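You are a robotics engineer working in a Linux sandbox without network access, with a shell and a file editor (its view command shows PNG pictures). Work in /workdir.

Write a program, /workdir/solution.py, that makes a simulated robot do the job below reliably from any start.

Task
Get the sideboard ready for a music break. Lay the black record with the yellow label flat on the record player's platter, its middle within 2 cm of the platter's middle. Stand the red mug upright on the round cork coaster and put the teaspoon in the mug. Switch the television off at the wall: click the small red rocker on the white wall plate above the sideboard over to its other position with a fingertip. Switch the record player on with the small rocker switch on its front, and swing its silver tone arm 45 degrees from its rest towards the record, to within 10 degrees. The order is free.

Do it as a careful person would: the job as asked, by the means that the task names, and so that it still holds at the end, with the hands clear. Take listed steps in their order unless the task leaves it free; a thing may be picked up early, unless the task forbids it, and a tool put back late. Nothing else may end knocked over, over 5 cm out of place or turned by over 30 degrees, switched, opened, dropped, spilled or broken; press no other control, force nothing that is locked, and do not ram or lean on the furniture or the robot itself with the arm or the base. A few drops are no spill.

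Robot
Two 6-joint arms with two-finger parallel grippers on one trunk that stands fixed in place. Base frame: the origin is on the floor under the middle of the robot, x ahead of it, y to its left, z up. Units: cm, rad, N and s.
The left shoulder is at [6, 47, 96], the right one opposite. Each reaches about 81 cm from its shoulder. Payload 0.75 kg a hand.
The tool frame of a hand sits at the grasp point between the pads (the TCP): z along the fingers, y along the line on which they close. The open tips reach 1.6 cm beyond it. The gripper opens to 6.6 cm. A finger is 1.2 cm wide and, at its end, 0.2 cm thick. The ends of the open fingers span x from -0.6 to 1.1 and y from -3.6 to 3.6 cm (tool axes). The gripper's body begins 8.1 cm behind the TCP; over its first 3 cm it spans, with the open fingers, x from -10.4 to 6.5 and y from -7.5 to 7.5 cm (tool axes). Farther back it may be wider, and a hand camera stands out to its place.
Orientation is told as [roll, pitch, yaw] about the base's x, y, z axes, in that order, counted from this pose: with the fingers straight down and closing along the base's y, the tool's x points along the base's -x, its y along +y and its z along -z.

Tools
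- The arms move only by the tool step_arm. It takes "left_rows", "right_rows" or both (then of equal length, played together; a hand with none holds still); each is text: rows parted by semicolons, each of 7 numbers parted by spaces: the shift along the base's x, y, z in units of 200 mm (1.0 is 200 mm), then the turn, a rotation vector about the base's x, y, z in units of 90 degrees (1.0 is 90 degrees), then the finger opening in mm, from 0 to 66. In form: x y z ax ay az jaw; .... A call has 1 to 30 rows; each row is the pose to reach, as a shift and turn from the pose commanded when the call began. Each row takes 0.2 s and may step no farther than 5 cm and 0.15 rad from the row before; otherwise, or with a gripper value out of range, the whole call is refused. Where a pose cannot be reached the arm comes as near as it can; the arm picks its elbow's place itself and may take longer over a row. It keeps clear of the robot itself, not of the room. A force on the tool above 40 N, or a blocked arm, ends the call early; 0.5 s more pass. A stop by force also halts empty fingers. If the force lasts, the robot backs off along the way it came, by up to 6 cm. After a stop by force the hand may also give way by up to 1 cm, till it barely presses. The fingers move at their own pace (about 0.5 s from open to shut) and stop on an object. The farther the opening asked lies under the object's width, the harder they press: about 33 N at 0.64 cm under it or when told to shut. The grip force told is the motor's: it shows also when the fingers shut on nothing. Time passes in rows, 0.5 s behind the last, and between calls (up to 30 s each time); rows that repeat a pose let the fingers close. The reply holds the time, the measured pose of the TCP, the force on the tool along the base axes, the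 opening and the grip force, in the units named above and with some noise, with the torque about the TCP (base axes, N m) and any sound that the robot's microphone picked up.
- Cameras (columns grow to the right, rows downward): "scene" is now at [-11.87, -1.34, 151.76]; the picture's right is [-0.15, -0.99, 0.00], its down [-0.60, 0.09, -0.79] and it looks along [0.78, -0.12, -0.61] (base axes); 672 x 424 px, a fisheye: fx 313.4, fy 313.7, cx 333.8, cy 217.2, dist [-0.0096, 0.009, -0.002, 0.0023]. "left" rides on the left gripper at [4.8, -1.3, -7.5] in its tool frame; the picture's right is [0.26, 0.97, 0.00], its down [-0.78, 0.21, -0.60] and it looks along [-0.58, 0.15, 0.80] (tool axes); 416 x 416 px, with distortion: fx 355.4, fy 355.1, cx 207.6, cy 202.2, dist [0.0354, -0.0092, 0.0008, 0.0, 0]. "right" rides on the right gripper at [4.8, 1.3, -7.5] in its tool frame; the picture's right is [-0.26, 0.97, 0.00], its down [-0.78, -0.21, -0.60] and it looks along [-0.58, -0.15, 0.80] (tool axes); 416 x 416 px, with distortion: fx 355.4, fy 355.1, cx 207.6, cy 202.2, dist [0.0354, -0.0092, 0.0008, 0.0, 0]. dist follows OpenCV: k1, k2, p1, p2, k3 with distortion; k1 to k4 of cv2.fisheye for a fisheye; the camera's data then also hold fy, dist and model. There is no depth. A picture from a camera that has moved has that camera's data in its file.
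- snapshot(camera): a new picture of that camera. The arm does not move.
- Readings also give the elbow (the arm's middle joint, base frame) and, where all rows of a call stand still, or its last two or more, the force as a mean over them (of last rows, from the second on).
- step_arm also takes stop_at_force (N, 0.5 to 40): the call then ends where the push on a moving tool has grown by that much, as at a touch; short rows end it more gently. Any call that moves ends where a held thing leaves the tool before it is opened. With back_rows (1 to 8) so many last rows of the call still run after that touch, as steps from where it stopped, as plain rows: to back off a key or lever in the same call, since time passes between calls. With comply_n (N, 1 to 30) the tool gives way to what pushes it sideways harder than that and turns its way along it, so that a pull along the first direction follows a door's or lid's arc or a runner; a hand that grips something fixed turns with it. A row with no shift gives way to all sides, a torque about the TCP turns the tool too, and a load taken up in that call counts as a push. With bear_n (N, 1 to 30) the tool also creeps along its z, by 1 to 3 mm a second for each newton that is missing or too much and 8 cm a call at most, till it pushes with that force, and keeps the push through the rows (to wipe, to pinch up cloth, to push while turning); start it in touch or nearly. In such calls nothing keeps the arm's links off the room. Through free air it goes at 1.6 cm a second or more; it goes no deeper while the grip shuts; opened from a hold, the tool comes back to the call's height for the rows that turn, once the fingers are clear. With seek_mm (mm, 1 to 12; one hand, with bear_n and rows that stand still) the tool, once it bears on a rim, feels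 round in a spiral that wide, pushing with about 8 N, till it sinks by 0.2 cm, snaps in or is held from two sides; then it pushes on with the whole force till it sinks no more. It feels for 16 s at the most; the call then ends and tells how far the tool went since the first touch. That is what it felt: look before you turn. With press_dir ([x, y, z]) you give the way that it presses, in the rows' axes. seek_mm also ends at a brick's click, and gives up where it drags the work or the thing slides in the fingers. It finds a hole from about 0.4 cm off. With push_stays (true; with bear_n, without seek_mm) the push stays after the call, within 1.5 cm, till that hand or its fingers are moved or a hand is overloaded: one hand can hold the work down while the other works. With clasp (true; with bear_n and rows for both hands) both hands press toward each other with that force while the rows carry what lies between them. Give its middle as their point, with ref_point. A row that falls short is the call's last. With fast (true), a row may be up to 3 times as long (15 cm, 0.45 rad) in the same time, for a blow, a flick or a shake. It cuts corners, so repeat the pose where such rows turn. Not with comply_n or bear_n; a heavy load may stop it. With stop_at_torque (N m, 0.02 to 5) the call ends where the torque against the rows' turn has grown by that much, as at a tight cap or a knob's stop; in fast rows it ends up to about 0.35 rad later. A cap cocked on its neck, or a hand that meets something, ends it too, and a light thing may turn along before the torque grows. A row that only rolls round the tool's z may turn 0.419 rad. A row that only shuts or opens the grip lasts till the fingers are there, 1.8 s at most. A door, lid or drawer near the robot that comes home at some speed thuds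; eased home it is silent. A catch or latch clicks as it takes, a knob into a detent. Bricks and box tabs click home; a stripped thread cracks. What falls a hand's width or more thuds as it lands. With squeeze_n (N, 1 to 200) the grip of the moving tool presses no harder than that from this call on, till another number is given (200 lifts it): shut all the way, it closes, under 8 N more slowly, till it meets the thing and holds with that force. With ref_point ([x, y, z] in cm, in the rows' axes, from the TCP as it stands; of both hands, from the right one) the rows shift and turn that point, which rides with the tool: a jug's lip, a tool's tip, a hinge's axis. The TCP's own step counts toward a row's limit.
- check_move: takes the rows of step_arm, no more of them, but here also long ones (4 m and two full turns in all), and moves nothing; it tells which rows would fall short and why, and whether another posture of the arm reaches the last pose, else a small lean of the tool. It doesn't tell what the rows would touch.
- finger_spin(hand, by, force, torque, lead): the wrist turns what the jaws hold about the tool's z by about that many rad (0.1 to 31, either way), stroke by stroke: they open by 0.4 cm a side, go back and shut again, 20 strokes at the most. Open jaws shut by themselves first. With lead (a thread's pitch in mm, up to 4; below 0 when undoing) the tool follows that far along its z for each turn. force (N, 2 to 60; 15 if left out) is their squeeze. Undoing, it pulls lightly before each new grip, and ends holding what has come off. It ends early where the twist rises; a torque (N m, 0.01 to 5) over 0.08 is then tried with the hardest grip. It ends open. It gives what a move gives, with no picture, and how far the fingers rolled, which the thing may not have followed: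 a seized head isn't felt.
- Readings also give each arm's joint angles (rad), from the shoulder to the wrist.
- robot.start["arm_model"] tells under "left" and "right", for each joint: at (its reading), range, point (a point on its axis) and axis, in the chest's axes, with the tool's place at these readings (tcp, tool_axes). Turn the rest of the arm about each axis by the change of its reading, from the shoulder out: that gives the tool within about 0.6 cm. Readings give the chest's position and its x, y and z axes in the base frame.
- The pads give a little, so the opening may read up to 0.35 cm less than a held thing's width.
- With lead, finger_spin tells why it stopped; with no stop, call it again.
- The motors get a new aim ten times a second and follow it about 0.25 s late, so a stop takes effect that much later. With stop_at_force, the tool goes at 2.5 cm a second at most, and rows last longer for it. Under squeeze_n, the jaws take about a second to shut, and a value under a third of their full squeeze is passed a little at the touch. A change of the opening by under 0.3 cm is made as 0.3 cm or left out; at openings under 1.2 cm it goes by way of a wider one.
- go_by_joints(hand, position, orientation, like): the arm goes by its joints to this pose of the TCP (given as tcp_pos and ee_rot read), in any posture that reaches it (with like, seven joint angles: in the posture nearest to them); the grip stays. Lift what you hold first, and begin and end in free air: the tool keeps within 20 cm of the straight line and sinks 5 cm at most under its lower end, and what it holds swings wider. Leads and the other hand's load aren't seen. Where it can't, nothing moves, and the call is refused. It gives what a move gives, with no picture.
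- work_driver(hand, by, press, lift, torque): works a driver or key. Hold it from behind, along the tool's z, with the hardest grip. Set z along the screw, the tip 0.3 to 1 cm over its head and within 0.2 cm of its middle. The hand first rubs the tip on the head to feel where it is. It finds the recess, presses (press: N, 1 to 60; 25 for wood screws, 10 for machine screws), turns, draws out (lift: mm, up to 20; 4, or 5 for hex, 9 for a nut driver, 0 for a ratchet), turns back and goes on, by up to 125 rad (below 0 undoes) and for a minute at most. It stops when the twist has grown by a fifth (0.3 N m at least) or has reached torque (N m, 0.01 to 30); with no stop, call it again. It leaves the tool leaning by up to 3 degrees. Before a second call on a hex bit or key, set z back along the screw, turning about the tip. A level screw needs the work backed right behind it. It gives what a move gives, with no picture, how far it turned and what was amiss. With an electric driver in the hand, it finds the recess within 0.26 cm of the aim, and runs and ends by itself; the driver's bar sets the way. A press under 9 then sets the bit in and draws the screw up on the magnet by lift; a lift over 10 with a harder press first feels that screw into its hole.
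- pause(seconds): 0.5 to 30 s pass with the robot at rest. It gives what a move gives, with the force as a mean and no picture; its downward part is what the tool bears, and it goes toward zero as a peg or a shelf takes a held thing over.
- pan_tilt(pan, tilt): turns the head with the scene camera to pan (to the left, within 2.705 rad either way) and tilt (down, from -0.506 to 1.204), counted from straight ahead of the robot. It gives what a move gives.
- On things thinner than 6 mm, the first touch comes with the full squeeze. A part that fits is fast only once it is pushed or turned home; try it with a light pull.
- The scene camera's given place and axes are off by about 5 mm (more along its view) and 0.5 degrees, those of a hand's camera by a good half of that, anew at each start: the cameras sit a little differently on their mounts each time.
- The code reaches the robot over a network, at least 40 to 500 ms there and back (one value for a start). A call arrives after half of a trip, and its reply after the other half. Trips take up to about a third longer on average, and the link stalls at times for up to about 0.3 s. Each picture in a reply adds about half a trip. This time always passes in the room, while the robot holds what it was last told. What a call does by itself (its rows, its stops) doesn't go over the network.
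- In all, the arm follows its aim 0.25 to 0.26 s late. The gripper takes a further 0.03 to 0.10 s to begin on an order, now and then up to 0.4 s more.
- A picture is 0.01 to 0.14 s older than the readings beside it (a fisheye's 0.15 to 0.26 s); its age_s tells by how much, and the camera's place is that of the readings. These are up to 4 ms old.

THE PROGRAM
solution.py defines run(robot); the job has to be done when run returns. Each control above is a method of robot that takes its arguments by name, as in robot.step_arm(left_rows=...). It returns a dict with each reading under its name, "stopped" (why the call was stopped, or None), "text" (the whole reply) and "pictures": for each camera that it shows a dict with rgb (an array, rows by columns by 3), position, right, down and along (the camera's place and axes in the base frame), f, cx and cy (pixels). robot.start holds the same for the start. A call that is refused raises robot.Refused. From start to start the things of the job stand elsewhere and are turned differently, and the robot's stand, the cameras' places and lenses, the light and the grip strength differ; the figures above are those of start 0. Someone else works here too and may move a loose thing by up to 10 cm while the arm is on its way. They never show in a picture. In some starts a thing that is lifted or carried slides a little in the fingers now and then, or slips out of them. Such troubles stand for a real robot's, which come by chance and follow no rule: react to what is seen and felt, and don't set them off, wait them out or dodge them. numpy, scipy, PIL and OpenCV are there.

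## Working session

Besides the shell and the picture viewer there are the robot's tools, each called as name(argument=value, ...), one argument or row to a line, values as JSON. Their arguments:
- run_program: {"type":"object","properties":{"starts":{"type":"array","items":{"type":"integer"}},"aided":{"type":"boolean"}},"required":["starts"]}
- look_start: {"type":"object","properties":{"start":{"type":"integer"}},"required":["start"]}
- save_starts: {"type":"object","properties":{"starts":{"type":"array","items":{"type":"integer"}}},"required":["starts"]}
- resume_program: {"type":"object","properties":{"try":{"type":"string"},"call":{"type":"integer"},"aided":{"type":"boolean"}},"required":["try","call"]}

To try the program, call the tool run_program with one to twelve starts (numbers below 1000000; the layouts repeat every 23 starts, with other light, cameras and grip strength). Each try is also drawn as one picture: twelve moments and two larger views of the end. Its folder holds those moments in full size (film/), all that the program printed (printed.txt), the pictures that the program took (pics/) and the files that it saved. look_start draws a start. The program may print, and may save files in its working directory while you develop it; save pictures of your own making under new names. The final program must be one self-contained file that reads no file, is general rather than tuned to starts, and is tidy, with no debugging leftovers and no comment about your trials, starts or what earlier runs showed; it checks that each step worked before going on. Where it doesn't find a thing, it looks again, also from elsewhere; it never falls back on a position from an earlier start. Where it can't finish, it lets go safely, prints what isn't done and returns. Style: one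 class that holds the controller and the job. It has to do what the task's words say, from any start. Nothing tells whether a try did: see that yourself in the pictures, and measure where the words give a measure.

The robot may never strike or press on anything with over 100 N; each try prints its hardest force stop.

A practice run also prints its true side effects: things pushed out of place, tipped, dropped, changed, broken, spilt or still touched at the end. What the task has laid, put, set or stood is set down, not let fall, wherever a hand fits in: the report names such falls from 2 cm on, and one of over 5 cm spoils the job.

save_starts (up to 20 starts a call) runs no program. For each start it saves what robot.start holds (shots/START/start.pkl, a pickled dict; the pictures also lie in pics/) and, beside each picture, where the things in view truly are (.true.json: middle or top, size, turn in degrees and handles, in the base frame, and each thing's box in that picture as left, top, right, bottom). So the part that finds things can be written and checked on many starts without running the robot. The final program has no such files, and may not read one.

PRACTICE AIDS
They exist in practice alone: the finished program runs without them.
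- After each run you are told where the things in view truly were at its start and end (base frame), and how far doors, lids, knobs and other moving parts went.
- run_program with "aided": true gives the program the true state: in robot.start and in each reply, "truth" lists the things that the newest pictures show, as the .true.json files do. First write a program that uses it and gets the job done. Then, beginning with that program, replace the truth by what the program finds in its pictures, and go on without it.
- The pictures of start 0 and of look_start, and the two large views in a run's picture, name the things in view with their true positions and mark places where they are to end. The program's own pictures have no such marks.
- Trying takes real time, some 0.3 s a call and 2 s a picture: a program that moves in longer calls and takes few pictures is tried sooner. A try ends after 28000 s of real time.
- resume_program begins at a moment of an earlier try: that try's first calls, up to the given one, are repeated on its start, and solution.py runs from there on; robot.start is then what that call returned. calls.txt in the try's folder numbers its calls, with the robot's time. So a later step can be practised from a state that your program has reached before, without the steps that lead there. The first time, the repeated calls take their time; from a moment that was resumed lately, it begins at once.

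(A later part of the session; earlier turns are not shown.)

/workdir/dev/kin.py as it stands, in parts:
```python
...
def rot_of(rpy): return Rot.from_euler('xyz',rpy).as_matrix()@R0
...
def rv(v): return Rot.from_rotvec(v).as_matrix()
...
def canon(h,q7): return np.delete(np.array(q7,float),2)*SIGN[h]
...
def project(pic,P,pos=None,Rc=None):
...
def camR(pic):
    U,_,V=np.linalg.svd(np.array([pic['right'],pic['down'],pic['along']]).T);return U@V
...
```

run_program(
  starts=[0,23,46],
  aided=true,
)

```text
start 0: the program ran to its end; ended at 187 s after 127 calls; force stops 0; side effects: none; picture: runs/005_start0/film.png
truly, at the start (base frame, cm): sea songs record middle [60.0, -31.0, 78.1], turned 90.0 degrees; record player platter top [52.4, 16.0, 76.4], turned 90.0 degrees; red mug middle [40.6, -42.8, 73.5], turned -25.0 degrees; cork coaster middle [65.4, -14.0, 69.3], turned 93.0 degrees; teaspoon middle [40.6, -33.0, 69.3], turned -102.0 degrees; television fused spur switch middle [75.4, -29.3, 96.8], turned to 12.0 degrees (shut -12.0, open 12.0); record player switch middle [38.9, 0.0, 72.4], turned to -12.0 degrees (shut -12.0, open 12.0); tone arm middle [50.9, 0.0, 77.7], turned to 0.0 degrees (shut 0.0, open 55.0); platter middle [52.4, 16.0, 75.8], turned to 0.0 degrees (shut 0.0, open 360.0); record player middle [52.4, 12.0, 72.9], turned -90.0 degrees
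truly, at the end (base frame, cm): sea songs record middle [60.0, -31.0, 78.1], turned 90.0 degrees; record player platter top [52.4, 16.0, 76.4], turned 90.0 degrees; red mug middle [40.6, -42.8, 73.5], turned -25.0 degrees; cork coaster middle [65.4, -14.0, 69.3], turned 93.0 degrees; teaspoon middle [40.6, -33.0, 69.3], turned -102.0 degrees; record player switch middle [38.9, 0.0, 72.4], turned to -12.0 degrees (shut -12.0, open 12.0); tone arm middle [50.9, 0.0, 77.7], turned to 0.0 degrees (shut 0.0, open 55.0); tuning dial middle [47.4, -65.0, 73.5], turned to 0.0 degrees (shut 0.0, open 270.0); house blend capsule middle [40.0, -58.0, 70.3], turned 90.0 degrees; lounge radiator bleed screw middle [21.5, -92.8, 71.0], turned to 0.0 degrees (shut 0.0, open 120.0); volume dial middle [47.4, -59.0, 73.5], turned to 0.0 degrees (shut 0.0, open 240.0); radio middle [54.4, -56.0, 85.5], turned -90.0 degrees
truly, parts that move: television fused spur switch turns from -12 (shut) to 12 (open) degrees: 12 at the start, 12 to 12 on the way, 12 at the end; record player switch turns from -12 (shut) to 12 (open) degrees: -12 at the start, -12 to -12 on the way, -12 at the end; tone arm turns from 0 (shut) to 55 (open) degrees: 0 at the start, 0 to 0 on the way, 0 at the end; platter turns from 0 (shut) to 360 (open) degrees: 0 at the start, 0 to 0 on the way, 0 at the end; tuning dial turns from 0 (shut) to 270 (open) degrees: 0 at the start, 0 to 0 on the way, 0 at the end; volume dial turns from 0 (shut) to 240 (open) degrees: 0 at the start, 0 to 0 on the way, 0 at the end; lounge radiator bleed screw turns from 0 (shut) to 120 (open) degrees: 0 at the start, 0 to 0 on the way, 0 at the end

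start 23: the program ran to its end; ended at 183 s after 127 calls; force stops 0; side effects: none; picture: runs/005_start23/film.png
truly, at the start (base frame, cm): sea songs record middle [60.0, -31.0, 78.1], turned 90.0 degrees; record player platter top [52.4, 16.0, 76.4], turned 90.0 degrees; red mug middle [40.6, -42.8, 73.5], turned -25.0 degrees; cork coaster middle [65.4, -14.0, 69.3], turned 93.0 degrees; teaspoon middle [40.6, -33.0, 69.3], turned -102.0 degrees; television fused spur switch middle [75.4, -29.3, 96.8], turned to 12.0 degrees (shut -12.0, open 12.0); record player switch middle [38.9, 0.0, 72.4], turned to -12.0 degrees (shut -12.0, open 12.0); tone arm middle [50.9, 0.0, 77.7], turned to 0.0 degrees (shut 0.0, open 55.0); platter middle [52.4, 16.0, 75.8], turned to 0.0 degrees (shut 0.0, open 360.0); record player middle [52.4, 12.0, 72.9], turned -90.0 degrees
truly, at the end (base frame, cm): sea songs record middle [60.0, -31.0, 78.1], turned 90.0 degrees; record player platter top [52.4, 16.0, 76.4], turned 90.0 degrees; red mug middle [40.6, -42.8, 73.5], turned -25.0 degrees; cork coaster middle [65.4, -14.0, 69.3], turned 93.0 degrees; teaspoon middle [40.6, -33.0, 69.3], turned -102.0 degrees; record player switch middle [38.9, 0.0, 72.4], turned to -12.0 degrees (shut -12.0, open 12.0); tone arm middle [50.9, 0.0, 77.7], turned to 0.0 degrees (shut 0.0, open 55.0); tuning dial middle [47.4, -65.0, 73.5], turned to 0.0 degrees (shut 0.0, open 270.0); house blend capsule middle [40.0, -58.0, 70.3], turned 90.0 degrees; lounge radiator bleed screw middle [21.5, -92.8, 71.0], turned to 0.0 degrees (shut 0.0, open 120.0); volume dial middle [47.4, -59.0, 73.5], turned to 0.0 degrees (shut 0.0, open 240.0); radio middle [54.4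, -56.0, 85.5], turned -90.0 degrees
truly, parts that move: television fused spur switch turns from -12 (shut) to 12 (open) degrees: 12 at the start, 12 to 12 on the way, 12 at the end; record player switch turns from -12 (shut) to 12 (open) degrees: -12 at the start, -12 to -12 on the way, -12 at the end; tone arm turns from 0 (shut) to 55 (open) degrees: 0 at the start, 0 to 0 on the way, 0 at the end; platter turns from 0 (shut) to 360 (open) degrees: 0 at the start, 0 to 0 on the way, 0 at the end; volume dial turns from 0 (shut) to 240 (open) degrees: 0 at the start, 0 to 0 on the way, 0 at the end; tuning dial turns from 0 (shut) to 270 (open) degrees: 0 at the start, 0 to 0 on the way, 0 at the end; lounge radiator bleed screw turns from 0 (shut) to 120 (open) degrees: 0 at the start, 0 to 0 on the way, 0 at the end

start 46: the program ran to its end; ended at 187 s after 127 calls; force stops 0; side effects: none; picture: runs/005_start46/film.png
truly, at the start (base frame, cm): sea songs record middle [60.0, -31.0, 78.1], turned 90.0 degrees; record player platter top [52.4, 16.0, 76.4], turned 90.0 degrees; red mug middle [40.6, -42.8, 73.5], turned -25.0 degrees; cork coaster middle [65.4, -14.0, 69.3], turned 93.0 degrees; teaspoon middle [40.6, -33.0, 69.3], turned -102.0 degrees; television fused spur switch middle [75.4, -29.3, 96.8], turned to 12.0 degrees (shut -12.0, open 12.0); record player switch middle [38.9, 0.0, 72.4], turned to -12.0 degrees (shut -12.0, open 12.0); tone arm middle [50.9, 0.0, 77.7], turned to 0.0 degrees (shut 0.0, open 55.0); platter middle [52.4, 16.0, 75.8], turned to 0.0 degrees (shut 0.0, open 360.0); record player middle [52.4, 12.0, 72.9], turned -90.0 degrees
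truly, at the end (base frame, cm): sea songs record middle [60.0, -31.0, 78.1], turned 90.0 degrees; record player platter top [52.4, 16.0, 76.4], turned 90.0 degrees; red mug middle [40.6, -42.8, 73.5], turned -25.0 degrees; cork coaster middle [65.4, -14.0, 69.3], turned 93.0 degrees; teaspoon middle [40.6, -33.0, 69.3], turned -102.0 degrees; record player switch middle [38.9, 0.0, 72.4], turned to -12.0 degrees (shut -12.0, open 12.0); tone arm middle [50.9, 0.0, 77.7], turned to 0.0 degrees (shut 0.0, open 55.0); tuning dial middle [47.4, -65.0, 73.5], turned to 0.0 degrees (shut 0.0, open 270.0); house blend capsule middle [40.0, -58.0, 70.3], turned 90.0 degrees; lounge radiator bleed screw middle [21.5, -92.8, 71.0], turned to 0.0 degrees (shut 0.0, open 120.0); volume dial middle [47.4, -59.0, 73.5], turned to 0.0 degrees (shut 0.0, open 240.0); radio middle [54.4, -56.0, 85.5], turned -90.0 degrees
truly, parts that move: television fused spur switch turns from -12 (shut) to 12 (open) degrees: 12 at the start, 12 to 12 on the way, 12 at the end; record player switch turns from -12 (shut) to 12 (open) degrees: -12 at the start, -12 to -12 on the way, -12 at the end; tone arm turns from 0 (shut) to 55 (open) degrees: 0 at the start, 0 to 0 on the way, 0 at the end; platter turns from 0 (shut) to 360 (open) degrees: 0 at the start, 0 to 0 on the way, 0 at the end; tuning dial turns from 0 (shut) to 270 (open) degrees: 0 at the start, 0 to 0 on the way, 0 at the end; volume dial turns from 0 (shut) to 240 (open) degrees: 0 at the start, 0 to 0 on the way, 0 at the end; lounge radiator bleed screw turns from 0 (shut) to 120 (open) degrees: 0 at the start, 0 to 0 on the way, 0 at the end
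```

```bash
cd /workdir/dev; cat > t3.py <<'E'
from kin import *
import sys
from scipy.optimize import least_squares
np.set_printoptions(precision=2,suppress=True,linewidth=200)
th=np.linspace(0,2*np.pi,90)
def circ(c,r): return np.array(c)+np.c_[r*np.cos(th),r*np.sin(th),0*th]
def box(c,s): return np.array(c)+np.array([[i,j,k] for i in(-1,1) for j in(-1,1) for k in(-1,1)])*np.array(s)/2
M={'sea songs record':circ([60,-31,78.1],8.6),'cork coaster':np.r_[circ([65.4,-14,69.6],4.7),circ([65.4,-14,69],4.7)],
'platter':np.r_[circ([52.4,16,76.4],7),circ([52.4,16,75.4],7)],'television fused spur switch':box([75.4,-29.3,96.8],[.8,1.3,2.2]),'record player switch':box([38.9,0,72.4],[.8,1.7,2.4])}
def load(f):
    L=pickle.load(open(f,'rb'));out=[]
    for n,r in L:
        if 't' in r:last=r
        if n=='snap':
            (h,pic),=r['pictures'].items()
            if h=='scene': continue
            out.append(dict(h=h,pic=pic,a=canon(h,last[h+'_joint angles']),p=np.array(last[h+'_tcp_pos']),R=rot_of(last[h+'_ee_rot']),truth=r['truth']))
    return out
if __name__=='__main__':
  D=load(sys.argv[1])
  print([ (t['name'],t.get('box')) for t in D[0]['truth']], D[0]['truth'][0])
  for d in D:
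    pic=d['pic'];B=[(M[t['name']],np.array(t['box'])) for t in d['truth'] if t['name'] in M and 'box' in t and not isinstance(t['box'],dict)]
    def f(x):
        Q=rv(x[3:]/57.3);pos=d['p']+x[:3]+Q@(pic['position']-d['p']);Rc=Q@camR(pic);r=[]
        for P,b in B:
            uv=project(pic,P,pos,Rc);e=np.r_[uv.min(0),uv.max(0)]-b
            if b.min()>2 and b.max()<413: r+=list(e)
        return np.r_[r,x[:3]/1.,x[3:]/6]
    s=least_squares(f,np.zeros(6),loss='cauchy',f_scale=8);s=least_squares(f,s.x,loss='cauchy',f_scale=1.5)
    print(d['h'][0],d['a'],'dp',s.x[:3],'rot',s.x[3:],'tool',d['R'].T@s.x[3:],len(s.fun)-6,(abs(s.fun[:-6])<2).sum())
E
python3 t3.py ../runs/005_start0/log.pkl
```

```text
[('sea songs record', None), ('record player platter', None), ('red mug', None), ('cork coaster', None), ('teaspoon', None), ('record player switch', None), ('tone arm', None), ('jar candle', None), ('radio', None), ('volume dial', None), ('house blend capsule', None)] {'name': 'sea songs record', 'centre': [60.0, -31.0, 78.1], 'size': [17.2, 17.2, 0.2], 'yaw': 90.0, 'tilt': 0, 'foot_top_z': [78.0, 78.2]}
r [ 0.29 -0.36  2.35  1.17  0.53  0.67] dp [0. 0. 0.] rot [0. 0. 0.] tool [0. 0. 0.] 0 0
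r [ 1.08  0.46  1.37 -0.44  1.5   0.25] dp [0. 0. 0.] rot [0. 0. 0.] tool [0. 0. 0.] 0 0
r [ 0.95  0.55  1.14 -0.59  1.23 -1.61] dp [0. 0. 0.] rot [0. 0. 0.] tool [0. 0. 0.] 0 0
r [ 0.69  0.24  1.78 -0.8   0.41  2.96] dp [0. 0. 0.] rot [0. 0. 0.] tool [0. 0. 0.] 0 0
r [ 1.03  0.5   1.11 -0.26  1.59  1.34] dp [0. 0. 0.] rot [0. 0. 0.] tool [0. 0. 0.] 0 0
r [ 1.17  0.71  0.87 -0.51  1.92  0.14] dp [0. 0. 0.] rot [0. 0. 0.] tool [0. 0. 0.] 0 0
r [0.52 0.53 1.51 1.13 0.82 1.23] dp [0. 0. 0.] rot [0. 0. 0.] tool [0. 0. 0.] 0 0
r [ 1.09  0.75  1.42  1.57 -1.32  1.13] dp [0. 0. 0.] rot [0. 0. 0.] tool [0. 0. 0.] 0 0
r [ 0.57  0.03  2.1   1.7  -0.38  1.5 ] dp [0. 0. 0.] rot [0. 0. 0.] tool [0. 0. 0.] 0 0
r [ 0.64  0.64  0.75  0.01  1.9  -0.16] dp [0. 0. 0.] rot [0. 0. 0.] tool [0. 0. 0.] 0 0
r [0.4  0.19 2.33 2.12 0.93 0.16] dp [0. 0. 0.] rot [0. 0. 0.] tool [0. 0. 0.] 0 0
r [ 0.59 -0.16  2.37  0.7  -0.44  2.12] dp [0. 0. 0.] rot [0. 0. 0.] tool [0. 0. 0.] 0 0
r [ 0.53  0.36  1.33  2.78 -1.53  2.44] dp [0. 0. 0.] rot [0. 0. 0.] tool [0. 0. 0.] 0 0
r [ 0.69  0.8   0.71  2.82 -1.7   2.24] dp [0. 0. 0.] rot [0. 0. 0.] tool [0. 0. 0.] 0 0
r [ 1.19  0.76  0.76  2.69 -1.14 -0.33] dp [0. 0. 0.] rot [0. 0. 0.] tool [0. 0. 0.] 0 0
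r [ 0.41 -0.1   1.93  0.26  0.98  0.34] dp [0. 0. 0.] rot [0. 0. 0.] tool [0. 0. 0.] 0 0
r [ 1.07  0.28  1.74 -1.3   1.06 -2.1 ] dp [0. 0. 0.] rot [0. 0. 0.] tool [0. 0. 0.] 0 0
r [ 1.11  0.55  1.48 -0.98  1.41 -0.49] dp [0. 0. 0.] rot [0. 0. 0.] tool [0. 0. 0.] 0 0
r [ 0.82  0.18  2.06 -1.23 -0.23 -2.8 ] dp [0. 0. 0.] rot [0. 0. 0.] tool [0. 0. 0.] 0 0
r [ 1.15  0.49  1.6  -1.51  1.32 -1.86] dp [0. 0. 0.] rot [0. 0. 0.] tool [0. 0. 0.] 0 0
r [ 1.1   0.22  1.94 -0.83  1.44  0.18] dp [0. 0. 0.] rot [0. 0. 0.] tool [0. 0. 0.] 0 0
r [0.3  0.04 1.88 1.03 1.01 0.65] dp [0. 0. 0.] rot [0. 0. 0.] tool [0. 0. 0.] 0 0
r [ 1.04  0.2   2.05  0.87 -0.27  1.66] dp [0. 0. 0.] rot [0. 0. 0.] tool [0. 0. 0.] 0 0
r [ 1.22  0.94  0.93 -1.45  1.97 -1.29] dp [0. 0. 0.] rot [0. 0. 0.] tool [0. 0. 0.] 0 0
r [0.09 0.07 1.95 0.74 1.1  0.03] dp [0. 0. 0.] rot [0. 0. 0.] tool [0. 0. 0.] 0 0
r [0.67 0.63 0.94 0.16 1.61 0.33] dp [0. 0. 0.] rot [0. 0. 0.] tool [0. 0. 0.] 0 0
l [-1.1   0.68  0.66  0.43  2.18  0.14] dp [0. 0. 0.] rot [0. 0. 0.] tool [0. 0. 0.] 0 0
l [-1.02  0.72  1.09  0.65  0.59  3.05] dp [0. 0. 0.] rot [0. 0. 0.] tool [0. 0. 0.] 0 0
l [-1.    0.81  0.85  0.5   0.49  2.81] dp [0. 0. 0.] rot [0. 0. 0.] tool [0. 0. 0.] 0 0
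l [-0.86  0.82  0.8   0.07  1.23 -2.23] dp [0. 0. 0.] rot [0. 0. 0.] tool [0. 0. 0.] 0 0
l [-0.66  0.36  1.61 -0.97  0.7  -0.8 ] dp [0. 0. 0.] rot [0. 0. 0.] tool [0. 0. 0.] 0 0
l [-0.77  0.61  0.92 -0.69  1.18 -0.83] dp [0. 0. 0.] rot [0. 0. 0.] tool [0. 0. 0.] 0 0
l [-0.76  0.23  1.44  0.49  1.31  1.38] dp [0. 0. 0.] rot [0. 0. 0.] tool [0. 0. 0.] 0 0
l [-1.08  0.62  1.15  1.    1.03  1.71] dp [0. 0. 0.] rot [0. 0. 0.] tool [0. 0. 0.] 0 0
l [-0.87  0.93  0.5  -0.37  1.4  -0.51] dp [0. 0. 0.] rot [0. 0. 0.] tool [0. 0. 0.] 0 0
l [-0.7   0.15  1.68  0.17  1.27  0.53] dp [0. 0. 0.] rot [0. 0. 0.] tool [0. 0. 0.] 0 0
l [-0.95  0.64  1.34  1.09  0.54  1.95] dp [0. 0. 0.] rot [0. 0. 0.] tool [0. 0. 0.] 0 0
l [-0.97  0.29  1.79  1.57 -0.28  2.91] dp [0. 0. 0.] rot [0. 0. 0.] tool [0. 0. 0.] 0 0
l [-0.84  0.29  1.68  0.34  1.18  0.3 ] dp [0. 0. 0.] rot [0. 0. 0.] tool [0. 0. 0.] 0 0
l [-0.99  0.53  1.63  1.85  0.32  1.73] dp [0. 0. 0.] rot [0. 0. 0.] tool [0. 0. 0.] 0 0
```

```bash
cd /workdir/dev; cat > edge.py <<'E'
from kin import *
from scipy.optimize import least_squares
from scipy import ndimage as ndi
import sys
np.set_printoptions(precision=2,suppress=True,linewidth=200)
def load(f):
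    L=pickle.load(open(f,'rb'));out=[]
    for n,r in L:
        if 't' in r:last=r
        if n=='snap':
            (h,pic),=r['pictures'].items()
            if h=='scene': continue
            out.append(dict(h=h,pic=pic,a=canon(h,last[h+'_joint angles']),p=np.array(last[h+'_tcp_pos']),R=rot_of(last[h+'_ee_rot']),F=np.array(last[h+'_ft_force']),T=np.array(last[h+'_ft_torque'])))
    return out
G=dict(lab=4.2,mat=6.6,ptop=75.,pl=29.,pr=-5.,pb=65.4,back=76.4,front=34.4,left=38.5,rw=.6,rh=1.1,tvz=112.,cork=4.7,rec=8.6)
def model(g):
    "points, direction toward the darker side, name"
    P=[];N=[];T=[];W=[]
    def circ(c,r,s,n,w):
        t=np.linspace(0,2*np.pi,n,endpoint=False);u=np.c_[np.cos(t),np.sin(t),0*t]
        P.append(np.array(c)+r*u);N.append(s*u);T.append(np.cross([0,0,1],u));W.extend([w]*n)
    def line(a,b,dark,n,w):
        a,b=np.array(a,float),np.array(b,float);P.append(np.linspace(a,b,n));N.append(np.tile(dark,(n,1)));T.append(np.tile((b-a)/np.linalg.norm(b-a),(n,1)));W.extend([w]*n)
    circ([60,-31,78.2],g['lab'],1,30,'lab');circ([60,-31,78.1],g['rec'],-1,50,'rec');circ([52.4,16,76.4],g['mat'],-1,40,'mat')
    line([41,g['pl'],g['ptop']],[64,g['pl'],g['ptop']],[0,-1,0],15,'pl')
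    line([g['pb'],-3,g['ptop']],[g['pb'],27,g['ptop']],[-1,0,0],20,'pb')
    line([41,g['pr'],g['ptop']],[64,g['pr'],g['ptop']],[0,1,0],15,'pr')
    line([g['back'],36,69],[g['back'],-42,69],[-1,0,0],40,'back')
    line([g['front'],36,69],[g['front'],-60,69],[1,0,0],40,'front')
    line([36,g['left'],69],[75,g['left'],69],[0,-1,0],15,'left')
    for s in(-1,1):
        line([75.1,-29.3+s*g['rw'],96.2],[75.1,-29.3+s*g['rw'],97.4],[0,-s,0],4,'rw')
        line([75.1,-29.6,96.8+s*g['rh']],[75.1,-29,96.8+s*g['rh']],[0,0,-s],3,'rh')
    return np.vstack(P),np.vstack(N).astype(float),np.vstack(T),np.array(W)
def visible(P,W,pos):
    ok=np.ones(len(P),bool)
    ok[(W=='pl')&(pos[1]>28)]=False;ok[(W=='pr')&(pos[1]<-4)]=False
    d=pos-P;t=(78.1-P[:,2])/d[:,2];X=P+d*t[:,None];ok&=~((t>0.02)&(np.hypot(X[:,0]-60,X[:,1]+31)<9.3))
    t=(75-P[:,2])/d[:,2];X=P+d*t[:,None];ok&=~((t>0.02)&(abs(X[:,0]-52.4)<13.5)&(abs(X[:,1]-12)<17.5))
    return ok
def samp(im,uv): return ndi.map_coordinates(im,[uv[...,1],uv[...,0]],order=1,mode='nearest')
def geom(pic,P,N,T,pos,Rc):
    uv=project(pic,P,pos,Rc);t=project(pic,P+.05*T,pos,Rc)-uv;n=np.c_[-t[:,1],t[:,0]];n/=np.linalg.norm(n,axis=1)[:,None]+1e-9
    n*=np.sign(((project(pic,P+.05*N,pos,Rc)-uv)*n).sum(1))[:,None]
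    return uv,n
def pose(d,x):
    Q=rv(x[3:]/57.2958);return d['p']+x[:3]+Q@(d['pic']['position']-d['p']),Q@camR(d['pic'])
def match(d,x,M,w):
    P,N,T,W=M;pic=d['pic'];pos,Rc=pose(d,x);uv,n=geom(pic,P,N,T,pos,Rc)
    ok=visible(P,W,pos)&((P-pos)@Rc[:,2]>5)&(uv.min(1)>4)&(uv.max(1)<411);ok&=samp(d['free'],uv)>.5
    s=np.arange(-w,w+.01,.5);pts=uv[:,None]+s[None,:,None]*n[:,None]
    g=(samp(d['L'],pts-n[:,None])-samp(d['L'],pts+n[:,None]))*samp(d['free'],pts)
    k=g.argmax(1);i=np.arange(len(k));ok&=(g[i,k]>8)&(k>0)&(k<len(s)-1);k=np.clip(k,1,len(s)-2)
    a,b,c=g[i,k-1],g[i,k],g[i,k+1];off=s[k]+.25*(a-c)/(a-2*b+c-1e-9)
    return np.nonzero(ok)[0],(uv+off[:,None]*n)[ok],n[ok]
def res(d,x,P,m):
    i,uv,n=m;return ((project(d['pic'],P[i],*pose(d,x))-uv)*n).sum(1)
def refine(d,x,M,ws=(14,8,4,3),x0=np.zeros(6)):
    for w in ws:
        m=match(d,x,M,w)
        x=least_squares(lambda x:np.r_[res(d,x,M[0],m),(x[:3]-x0[:3])/1.,(x[3:]-x0[3:])/4],x,loss='cauchy',f_scale=w/4).x
    r=res(d,x,M[0],m);return x,m,(abs(r)<1).sum()
def search(d,M):
    P,N,T,W=M;pic=d['pic'];B=cv2.GaussianBlur(np.log(d['L']+20),(0,0),4);gx=cv2.Sobel(B,-1,1,0)*d['free'];gy=cv2.Sobel(B,-1,0,1)*d['free']
    out=[]
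    g=np.arange(-7.5,7.6,1.5)
    for e in np.array(np.meshgrid(g,g,g[1:-1:2])).reshape(3,-1).T:
        x=np.r_[0,0,0,camR(pic)@e];pos,Rc=pose(d,x);uv=project(pic,P,pos,Rc)
        if not out: _,n=geom(pic,P,N,T,*pose(d,np.zeros(6)));ok=visible(P,W,pos)&((P-pos)@Rc[:,2]>5)
        o=ok&(uv.min(1)>0)&(uv.max(1)<415)
        out.append((np.minimum(-(samp(gx,uv[o])*n[o,0]+samp(gy,uv[o])*n[o,1]),.5).sum(),x))
    out.sort(key=lambda a:-a[0]);return [o[1] for o in out[:3]]
def prep(D):
    for h in('left','right'):
        S=[d for d in D if d['h']==h]
        m=np.percentile([d['pic']['rgb'].max(2) for d in S],85,axis=0)
        free=1-cv2.dilate(cv2.morphologyEx((m<55).astype(np.uint8),cv2.MORPH_OPEN,np.ones((5,5))),np.ones((13,13)))
        for d in S: d['free']=free.astype(np.float32);d['L']=cv2.GaussianBlur(d['pic']['rgb'].astype(np.float32)@np.float32([.25,.55,.2]),(0,0),.8)
def draw(d,x,M):
    im=(255*(d['pic']['rgb'][:,:,::-1]/255)**.7).astype(np.uint8).copy();pos,Rc=pose(d,x);P=M[0]
    for u in project(d['pic'],P[visible(P,M[3],pos)&((P-pos)@Rc[:,2]>5)],pos,Rc): cv2.circle(im,tuple(np.round(u).astype(int)),1,(0,255,0),-1)
    return im
if __name__=='__main__':
  ALL=[]
  for s in (0,23,46):
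    D=load(f'../runs/005_start{s}/log.pkl');prep(D);M=model(G)
    for d in D:
        d['x'],d['m'],d['n']=max([refine(d,x,M) for x in search(d,M)],key=lambda o:o[2]);d['s']=s
        if s==0:print(d['h'][0],d['a'],'dp',d['x'][:3],'rot',d['x'][3:],'tool',d['R'].T@d['x'][3:],len(d['m'][0]),d['n'])
    ALL+=D
  pickle.dump(ALL,open('edge.pkl','wb'))
  ims=[draw(d,d['x'],M) for d in ALL[:40:3][:12]];cv2.imwrite('s.png',cv2.resize(np.vstack([np.hstack(ims[i:i+4]) for i in(0,4,8)]),None,fx=.85,fy=.85,interpolation=cv2.INTER_AREA))
E
time python3 edge.py
```

```text
r [ 0.29 -0.36  2.35  1.17  0.53  0.67] dp [-0.19 -4.12 -0.19] rot [-1.86 -1.81  7.42] tool [ 2.75  4.04 -6.16] 89 56
r [ 1.08  0.46  1.37 -0.44  1.5   0.25] dp [-0.24 -2.45 -2.22] rot [ 2.34 -3.27  7.75] tool [ 1.64 -6.9  -5.09] 68 54
r [ 0.95  0.55  1.14 -0.59  1.23 -1.61] dp [-0.3   0.97  0.97] rot [ 1.86 -1.73  2.74] tool [ 3.57  0.5  -1.  ] 44 42
r [ 0.69  0.24  1.78 -0.8   0.41  2.96] dp [-1.75  0.56  0.37] rot [ 1.52 -1.17  5.78] tool [ 0.42  5.33 -2.91] 88 55
r [ 1.03  0.5   1.11 -0.26  1.59  1.34] dp [0.12 0.96 0.15] rot [ 2.18 -1.87  0.53] tool [-2.68 -1.14  0.24] 79 57
r [ 1.17  0.71  0.87 -0.51  1.92  0.14] dp [-0.36  1.17  0.09] rot [ 1.69 -1.67  1.64] tool [ 0.58 -2.82 -0.02] 117 79
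r [0.52 0.53 1.51 1.13 0.82 1.23] dp [-0.33 -0.32  0.29] rot [-1.35 -2.46 -1.53] tool [-2.42 -1.73 -1.18] 31 25
r [ 1.09  0.75  1.42  1.57 -1.32  1.13] dp [-1.88 -1.22  0.91] rot [-1.08 -1.93 -0.04] tool [-1.9   1.01 -0.51] 89 63
r [ 0.57  0.03  2.1   1.7  -0.38  1.5 ] dp [-0.89 -1.32  0.13] rot [-2.75 -0.94  1.26] tool [-0.57  0.51 -3.07] 81 50
r [ 0.64  0.64  0.75  0.01  1.9  -0.16] dp [0.76 0.6  0.3 ] rot [ 1.25 -1.61  0.07] tool [ 0.3  -2.02 -0.1 ] 61 44
r [0.4  0.19 2.33 2.12 0.93 0.16] dp [-0.97 -0.57 -0.12] rot [-4.31  0.76 -0.22] tool [ 1.17 -4.14 -0.83] 65 54
r [ 0.59 -0.16  2.37  0.7  -0.44  2.12] dp [-0.44  0.11  0.79] rot [-0.96 -2.64 -1.48] tool [-2.69  1.18 -1.2 ] 98 64
r [ 0.53  0.36  1.33  2.78 -1.53  2.44] dp [-1.58 -2.04  0.21] rot [-2.88  2.36  5.13] tool [ 0.3   2.26 -5.92] 77 48
r [ 0.69  0.8   0.71  2.82 -1.7   2.24] dp [-1.83 -1.87 -0.65] rot [-0.34  0.87  0.35] tool [-0.72  0.28 -0.62] 47 41
r [ 1.19  0.76  0.76  2.69 -1.14 -0.33] dp [-1.05 -1.19  0.38] rot [-2.82  1.03 -1.02] tool [ 1.03 -2.97 -0.41] 122 87
r [ 0.41 -0.1   1.93  0.26  0.98  0.34] dp [0.24 0.62 0.15] rot [-0.57 -3.16 -1.06] tool [ 0.56 -3.33 -0.2 ] 74 50
r [ 1.07  0.28  1.74 -1.3   1.06 -2.1 ] dp [-2.95 -0.95 -0.19] rot [ 0.89  0.67 10.38] tool [ 7.2   6.62 -3.65] 89 57
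r [ 1.11  0.55  1.48 -0.98  1.41 -0.49] dp [-0.7   0.23  0.11] rot [ 2.82 -0.39  4.72] tool [ 3.6  -4.13 -0.53] 46 41
r [ 0.82  0.18  2.06 -1.23 -0.23 -2.8 ] dp [-1.12  0.94  0.49] rot [1.32 0.99 4.71] tool [ 3.08  3.71 -1.28] 44 42
r [ 1.15  0.49  1.6  -1.51  1.32 -1.86] dp [-0.65  1.15 -0.36] rot [0.57 1.15 3.33] tool [ 3.25  1.45 -0.32] 94 60
r [ 1.1   0.22  1.94 -0.83  1.44  0.18] dp [-0.16  1.31 -0.19] rot [ 1.87 -0.06  2.39] tool [ 0.08 -2.99 -0.49] 87 59
r [0.3  0.04 1.88 1.03 1.01 0.65] dp [-0.18 -1.28 -0.67] rot [ 0.   -2.6  -0.96] tool [-1.77 -1.51 -1.51] 91 60
r [ 1.04  0.2   2.05  0.87 -0.27  1.66] dp [-0.86  0.82  0.68] rot [-0.83 -3.87 -1.56] tool [-3.59 -0.49 -2.23] 63 51
r [ 1.22  0.94  0.93 -1.45  1.97 -1.29] dp [-0.16  1.01  0.46] rot [0.15 1.3  4.11] tool [ 4.15 -0.9  -0.76] 84 63
r [0.09 0.07 1.95 0.74 1.1  0.03] dp [ 0.08  0.01 -0.3 ] rot [-2.23 -2.24 -1.9 ] tool [ 1.41 -3.41 -0.02] 85 56
r [0.67 0.63 0.94 0.16 1.61 0.33] dp [ 0.06 -0.    0.07] rot [-1.52 -1.11  0.61] tool [ 1.85 -0.47 -0.53] 13 12
l [-1.1   0.68  0.66  0.43  2.18  0.14] dp [-0.46  0.44  0.67] rot [-2.71 -0.02  1.35] tool [ 1.88 -1.82 -1.52] 97 66
l [-1.02  0.72  1.09  0.65  0.59  3.05] dp [-1.8   1.53 -0.39] rot [-4.52 -2.9  -0.27] tool [ 2.24  4.63 -1.56] 32 27
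l [-1.    0.81  0.85  0.5   0.49  2.81] dp [-0.25 -0.09  0.14] rot [-2.18  0.84  0.78] tool [-0.18  0.92 -2.28] 77 47
l [-0.86  0.82  0.8   0.07  1.23 -2.23] dp [-0.42  0.13  0.45] rot [-2.64 -1.02  1.56] tool [ 1.77  1.87 -1.94] 58 42
l [-0.66  0.36  1.61 -0.97  0.7  -0.8 ] dp [-0.14  0.01  1.44] rot [-0.28  1.37  2.83] tool [ 0.82 -1.03 -2.87] 75 57
l [-0.77  0.61  0.92 -0.69  1.18 -0.83] dp [ 0.31 -0.14  0.66] rot [-1.01  1.58  1.9 ] tool [ 1.31  0.06 -2.33] 85 64
l [-0.76  0.23  1.44  0.49  1.31  1.38] dp [-0.06 -0.4   0.77] rot [-1.26  0.32  1.54] tool [ 0.26 -0.79 -1.83] 75 54
l [-1.08  0.62  1.15  1.    1.03  1.71] dp [1.91 0.74 0.85] rot [-3.78  4.72 -0.11] tool [-2.36 -4.56 -3.19] 45 35
l [-0.87  0.93  0.5  -0.37  1.4  -0.51] dp [-0.16 -0.23  0.92] rot [-1.08  1.66  2.09] tool [ 1.38  0.05 -2.52] 66 55
l [-0.7   0.15  1.68  0.17  1.27  0.53] dp [-0.32 -0.42  0.96] rot [-0.96  0.34  2.17] tool [ 0.72 -0.49 -2.23] 92 71
l [-0.95  0.64  1.34  1.09  0.54  1.95] dp [-0.22 -0.13  0.77] rot [-1.71  2.54  0.92] tool [-0.95 -1.59 -2.61] 43 39
l [-0.97  0.29  1.79  1.57 -0.28  2.91] dp [-0.03  0.21  0.08] rot [-1.8  2.5  0.3] tool [ 0.56  1.41 -2.7 ] 105 93
l [-0.84  0.29  1.68  0.34  1.18  0.3 ] dp [-0.38 -0.1   0.63] rot [-1.87  0.35  1.94] tool [ 1.11 -1.08 -2.23] 59 45
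l [-0.99  0.53  1.63  1.85  0.32  1.73] dp [-1.21 -0.22  0.44] rot [-0.58  1.09  1.12] tool [ 0.09 -0.71 -1.51] 31 27
real	0m36.465s
user	0m35.433s
sys	0m1.112s
```

View /workdir/dev/s.png

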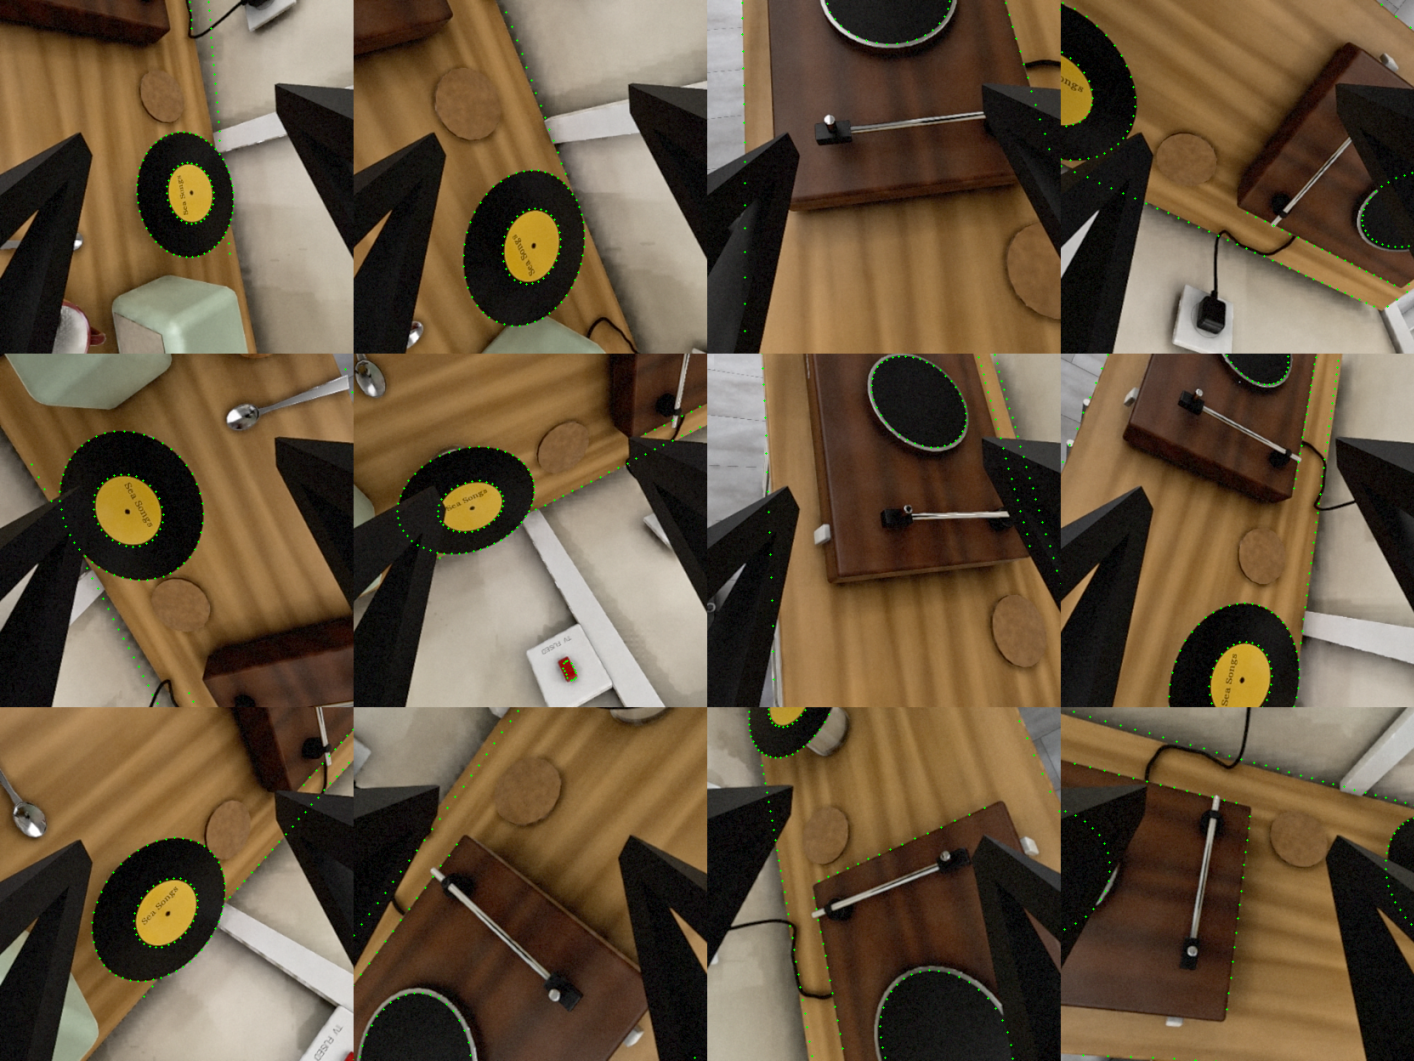

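```bash
cd /workdir/dev; cat > t4.py <<'E'
from kin import *
import json
# median top view / wall view over the saved starts (room frame)
def rect(pic,X):
    uv=project(pic,X.reshape(-1,3)).astype(np.float32).reshape(*X.shape[:2],2)
    return cv2.remap(pic['rgb'],uv[...,0],uv[...,1],cv2.INTER_LINEAR)
xs=np.arange(85,10,-.1);ys=np.arange(45,-95,-.1)
tops=[]
for s in range(40):
    d=pickle.load(open(f'../shots/{s}/start.pkl','rb'));T={t['name']:t for t in json.load(open(f'../shots/{s}/pics/000_scene.true.json'))['things']}
    off=np.array(T['sea songs record']['centre'])-[60,-31,78.1]
    X=np.stack([*np.meshgrid(xs,ys,indexing='ij'),np.full((len(xs),len(ys)),69.)],-1)+off
    tops.append(rect(d['pictures']['scene'],X))
m=np.median(tops,0)
def prof(a,co,lo,hi):
    g=np.abs(np.gradient(a,axis=0)).sum(1);k=(co>lo)&(co<hi);return round(co[k][g[k].argmax()],1)
px=lambda y0,y1:m[:,(ys>y0)&(ys<y1)].mean(1)
py=lambda x0,x1:m[(xs>x0)&(xs<x1)].mean(0)
print('back',prof(px(-20,-10),xs,70,80),'front',prof(px(-30,-10),xs,30,38),'left',prof(py(38,45),ys,35,42),'right',prof(py(38,50),ys,-90,-80))
E
python3 t4.py
```

```text
back 77.6 front 33.4 left 39.2 right -85.0
```

```bash
cd /workdir/dev; python3 - <<'E'
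s=open('edge.py').read()
s=s.replace("""    g=(samp(d['L'],pts-n[:,None])-samp(d['L'],pts+n[:,None]))*samp(d['free'],pts)
""","""    g=np.where(np.isin(W,['back','front','left','rw','rh'])[:,None],samp(d['S'],pts-n[:,None])-samp(d['S'],pts+n[:,None]),samp(d['L'],pts-n[:,None])-samp(d['L'],pts+n[:,None]))*samp(d['free'],pts)
    g=np.where((W=='cork')[:,None],(samp(d['L'],pts-3*n[:,None])+samp(d['L'],pts+3*n[:,None]))/2-samp(d['L'],pts),g)
""")
s=s.replace("(0,0),.8)\n","(0,0),.8);c=cv2.GaussianBlur(d['pic']['rgb'].astype(np.float32),(0,0),1);d['S']=200*c[...,2]/(c[...,0]+5)\n")
s=s.replace("back=76.4,front=34.4,left=38.5","back=77.4,front=33.4,left=39.")
s=s.replace("circ([52.4,16,76.4],g['mat'],-1,40,'mat')","circ([52.4,16,76.4],g['mat'],-1,40,'mat');circ([65.4,-14,69.3],g['cork'],-1,30,'cork')")
s=s.replace("ws=(14,8,4,3)","ws=(20,14,8,4,3)").replace("if s==0:print","if 0:print")
open('edge.py','w').write(s)
E
python3 edge.py
cat > t5.py <<'E'
from edge import *
D=pickle.load(open('edge.pkl','rb'))
g=dict(G);keys=['lab','mat','ptop','pl','pr','pb','back','front','left','rw','rh','cork']
for it,w in enumerate((10,6,4,3)):
    M=model(g);H=np.zeros((len(keys),)*2);b=np.zeros(len(keys));Ms=[model({**g,k:g[k]+.01})[0] for k in keys]
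    for d in D:
        d['x'],m,d['n']=refine(d,d['x'],M,(w,));d['m']=m;x=d['x']
        r=res(d,x,M[0],m);Jg=np.array([(res(d,x,P,m)-r)/.01 for P in Ms]).T;Jx=np.array([(res(d,x+e*.01,M[0],m)-r)/.01 for e in np.eye(6)]).T
        wt=1/(1+(r/(w/3))**2);A=Jx.T@(wt[:,None]*Jx)+np.diag([1,1,1,.06,.06,.06]);B=Jg.T@(wt[:,None]*Jx)
        H+=Jg.T@(wt[:,None]*Jg)-B@np.linalg.solve(A,B.T);b+=Jg.T@(wt*r);d['cov']=np.linalg.inv(A)
    st=-np.linalg.solve(H+np.eye(len(keys)),b)
    for k,v in zip(keys,st): g[k]+=v
    print({k:round(float(g[k]),2) for k in keys},sum(d['n'] for d in D),sum(len(d['m'][0]) for d in D))
pickle.dump((D,g),open('edge2.pkl','wb'))
for d in D[:40]: print(d['h'][0],d['a'],'dp',d['x'][:3],'tool',d['R'].T@d['x'][3:],len(d['m'][0]),d['n'],np.sqrt(np.diag(d['cov'])[3:].max()).round(2))
E
python3 t5.py
```

```text
{'lab': 3.98, 'mat': 6.75, 'ptop': 74.88, 'pl': 28.91, 'pr': -4.95, 'pb': 65.17, 'back': 76.61, 'front': 34.04, 'left': 38.88, 'rw': 0.8, 'rh': 1.32, 'cork': 4.8} 7655 12772
{'lab': 3.98, 'mat': 6.75, 'ptop': 74.84, 'pl': 28.94, 'pr': -4.96, 'pb': 65.18, 'back': 76.55, 'front': 34.14, 'left': 38.86, 'rw': 0.8, 'rh': 1.34, 'cork': 4.81} 11603 12710
{'lab': 3.98, 'mat': 6.76, 'ptop': 74.84, 'pl': 28.94, 'pr': -4.95, 'pb': 65.16, 'back': 76.56, 'front': 34.2, 'left': 38.89, 'rw': 0.8, 'rh': 1.35, 'cork': 4.81} 11713 12732
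{'lab': 3.98, 'mat': 6.76, 'ptop': 74.84, 'pl': 28.94, 'pr': -4.95, 'pb': 65.16, 'back': 76.57, 'front': 34.23, 'left': 38.91, 'rw': 0.8, 'rh': 1.39, 'cork': 4.81} 11719 12608
r [ 0.29 -0.36  2.35  1.17  0.53  0.67] dp [-0.04 -0.72 -0.15] tool [-1.06 -2.49 -1.15] 118 112 0.22
r [ 1.08  0.46  1.37 -0.44  1.5   0.25] dp [-0.5   0.8   0.37] tool [-0.08 -3.22 -0.95] 139 128 0.11
r [ 0.95  0.55  1.14 -0.59  1.23 -1.61] dp [-0.17  0.82  0.72] tool [ 3.71 -0.14 -0.98] 62 60 0.21
r [ 0.69  0.24  1.78 -0.8   0.41  2.96] dp [-1.11  0.88  0.6 ] tool [ 0.18  3.99 -1.26] 115 108 0.19
r [ 1.03  0.5   1.11 -0.26  1.59  1.34] dp [-0.71  0.21  0.47] tool [-3.5  -1.17 -1.26] 116 111 0.31
r [ 1.17  0.71  0.87 -0.51  1.92  0.14] dp [-0.38  0.74  0.26] tool [ 0.3  -3.31 -0.64] 164 154 0.12
r [0.52 0.53 1.51 1.13 0.82 1.23] dp [-0.03 -0.43  0.07] tool [-1.76 -1.39 -0.49] 45 43 0.28
r [ 1.09  0.75  1.42  1.57 -1.32  1.13] dp [-1.36 -0.98  0.87] tool [-2.51 -0.1  -0.39] 103 93 0.4
r [ 0.57  0.03  2.1   1.7  -0.38  1.5 ] dp [-0.62 -0.93  0.28] tool [-2.61 -0.35 -1.21] 105 103 0.18
r [ 0.64  0.64  0.75  0.01  1.9  -0.16] dp [0.24 0.23 0.17] tool [ 0.86 -2.58 -0.56] 108 96 0.14
r [0.4  0.19 2.33 2.12 0.93 0.16] dp [-1.05 -0.45 -0.65] tool [ 1.06 -3.62 -0.43] 99 87 0.12
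r [ 0.59 -0.16  2.37  0.7  -0.44  2.12] dp [-0.47 -0.24  0.87] tool [-1.88  1.56 -1.14] 125 116 0.2
r [ 0.53  0.36  1.33  2.78 -1.53  2.44] dp [-1.7  -0.72  0.18] tool [-1.4   3.35 -0.81] 105 101 0.19
r [ 0.69  0.8   0.71  2.82 -1.7   2.24] dp [-1.68 -1.16  0.27] tool [-2.23  2.39 -0.83] 69 63 0.2
r [ 1.19  0.76  0.76  2.69 -1.14 -0.33] dp [-1.22 -1.    0.36] tool [ 1.28 -3.1  -0.69] 154 136 0.12
r [ 0.41 -0.1   1.93  0.26  0.98  0.34] dp [0.12 0.1  0.42] tool [ 0.   -2.74 -0.98] 111 99 0.21
r [ 1.07  0.28  1.74 -1.3   1.06 -2.1 ] dp [-1.14  0.8   0.17] tool [ 3.82  2.79 -0.62] 129 120 0.19
r [ 1.11  0.55  1.48 -0.98  1.41 -0.49] dp [-0.77  1.06  0.27] tool [ 2.49 -2.9  -0.96] 80 73 0.27
r [ 0.82  0.18  2.06 -1.23 -0.23 -2.8 ] dp [-2.01  0.68  0.82] tool [ 2.11  3.33 -0.87] 83 80 0.13
r [ 1.15  0.49  1.6  -1.51  1.32 -1.86] dp [-1.28  0.67  0.11] tool [ 4.52  2.32 -0.06] 124 114 0.25
r [ 1.1   0.22  1.94 -0.83  1.44  0.18] dp [-0.29  0.84 -0.29] tool [ 0.53 -3.7  -0.98] 123 116 0.28
r [0.3  0.04 1.88 1.03 1.01 0.65] dp [ 0.18 -0.54  0.05] tool [-0.49 -2.35 -0.38] 138 119 0.16
r [ 1.04  0.2   2.05  0.87 -0.27  1.66] dp [-0.52 -0.12  1.21] tool [-2.3   0.34 -1.08] 102 93 0.16
r [ 1.22  0.94  0.93 -1.45  1.97 -1.29] dp [-0.64  0.6   0.58] tool [ 4.59 -0.95  0.18] 119 107 0.24
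r [0.09 0.07 1.95 0.74 1.1  0.03] dp [ 0.1  -0.31 -0.29] tool [ 1.38 -2.81 -0.71] 114 113 0.18
r [0.67 0.63 0.94 0.16 1.61 0.33] dp [-0.01  0.52  0.41] tool [-0.05 -2.51 -0.5 ] 45 41 0.47
l [-1.1   0.68  0.66  0.43  2.18  0.14] dp [-0.28 -0.72  0.31] tool [ 1.17 -0.28 -1.65] 138 123 0.14
l [-1.02  0.72  1.09  0.65  0.59  3.05] dp [-0.37 -0.1   0.44] tool [-0.09  0.66 -2.82] 58 57 0.29
l [-1.    0.81  0.85  0.5   0.49  2.81] dp [-0.23 -0.25  0.49] tool [ 0.02  0.17 -2.55] 103 101 0.19
l [-0.86  0.82  0.8   0.07  1.23 -2.23] dp [-0.15 -0.25  0.31] tool [ 0.85  1.01 -2.61] 81 78 0.13
l [-0.66  0.36  1.61 -0.97  0.7  -0.8 ] dp [0.15 0.39 0.68] tool [ 1.54 -0.04 -2.85] 112 102 0.11
l [-0.77  0.61  0.92 -0.69  1.18 -0.83] dp [ 0.27 -0.25  0.93] tool [ 1.35  0.07 -3.07] 132 127 0.18
l [-0.76  0.23  1.44  0.49  1.31  1.38] dp [-0.09 -0.24  0.46] tool [ 0.46 -1.13 -2.3 ] 116 106 0.14
l [-1.08  0.62  1.15  1.    1.03  1.71] dp [-0.27 -0.01  0.36] tool [-0.59 -1.18 -2.45] 74 61 0.18
l [-0.87  0.93  0.5  -0.37  1.4  -0.51] dp [-0.05 -0.24  0.97] tool [ 1.35  0.22 -2.66] 96 92 0.19
l [-0.7   0.15  1.68  0.17  1.27  0.53] dp [-0.24 -0.17  0.55] tool [ 1.05 -0.99 -2.18] 129 121 0.11
l [-0.95  0.64  1.34  1.09  0.54  1.95] dp [-0.66 -0.07  0.33] tool [-0.29 -0.17 -2.43] 78 54 0.16
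l [-0.97  0.29  1.79  1.57 -0.28  2.91] dp [-0.22  0.17  0.45] tool [ 0.35  1.19 -3.01] 140 131 0.15
l [-0.84  0.29  1.68  0.34  1.18  0.3 ] dp [-0.44 -0.26  0.45] tool [ 1.2  -0.86 -2.33] 98 89 0.13
l [-0.99  0.53  1.63  1.85  0.32  1.73] dp [-0.73  0.01  0.07] tool [-0.18 -0.56 -2.41] 57 55 0.25
```

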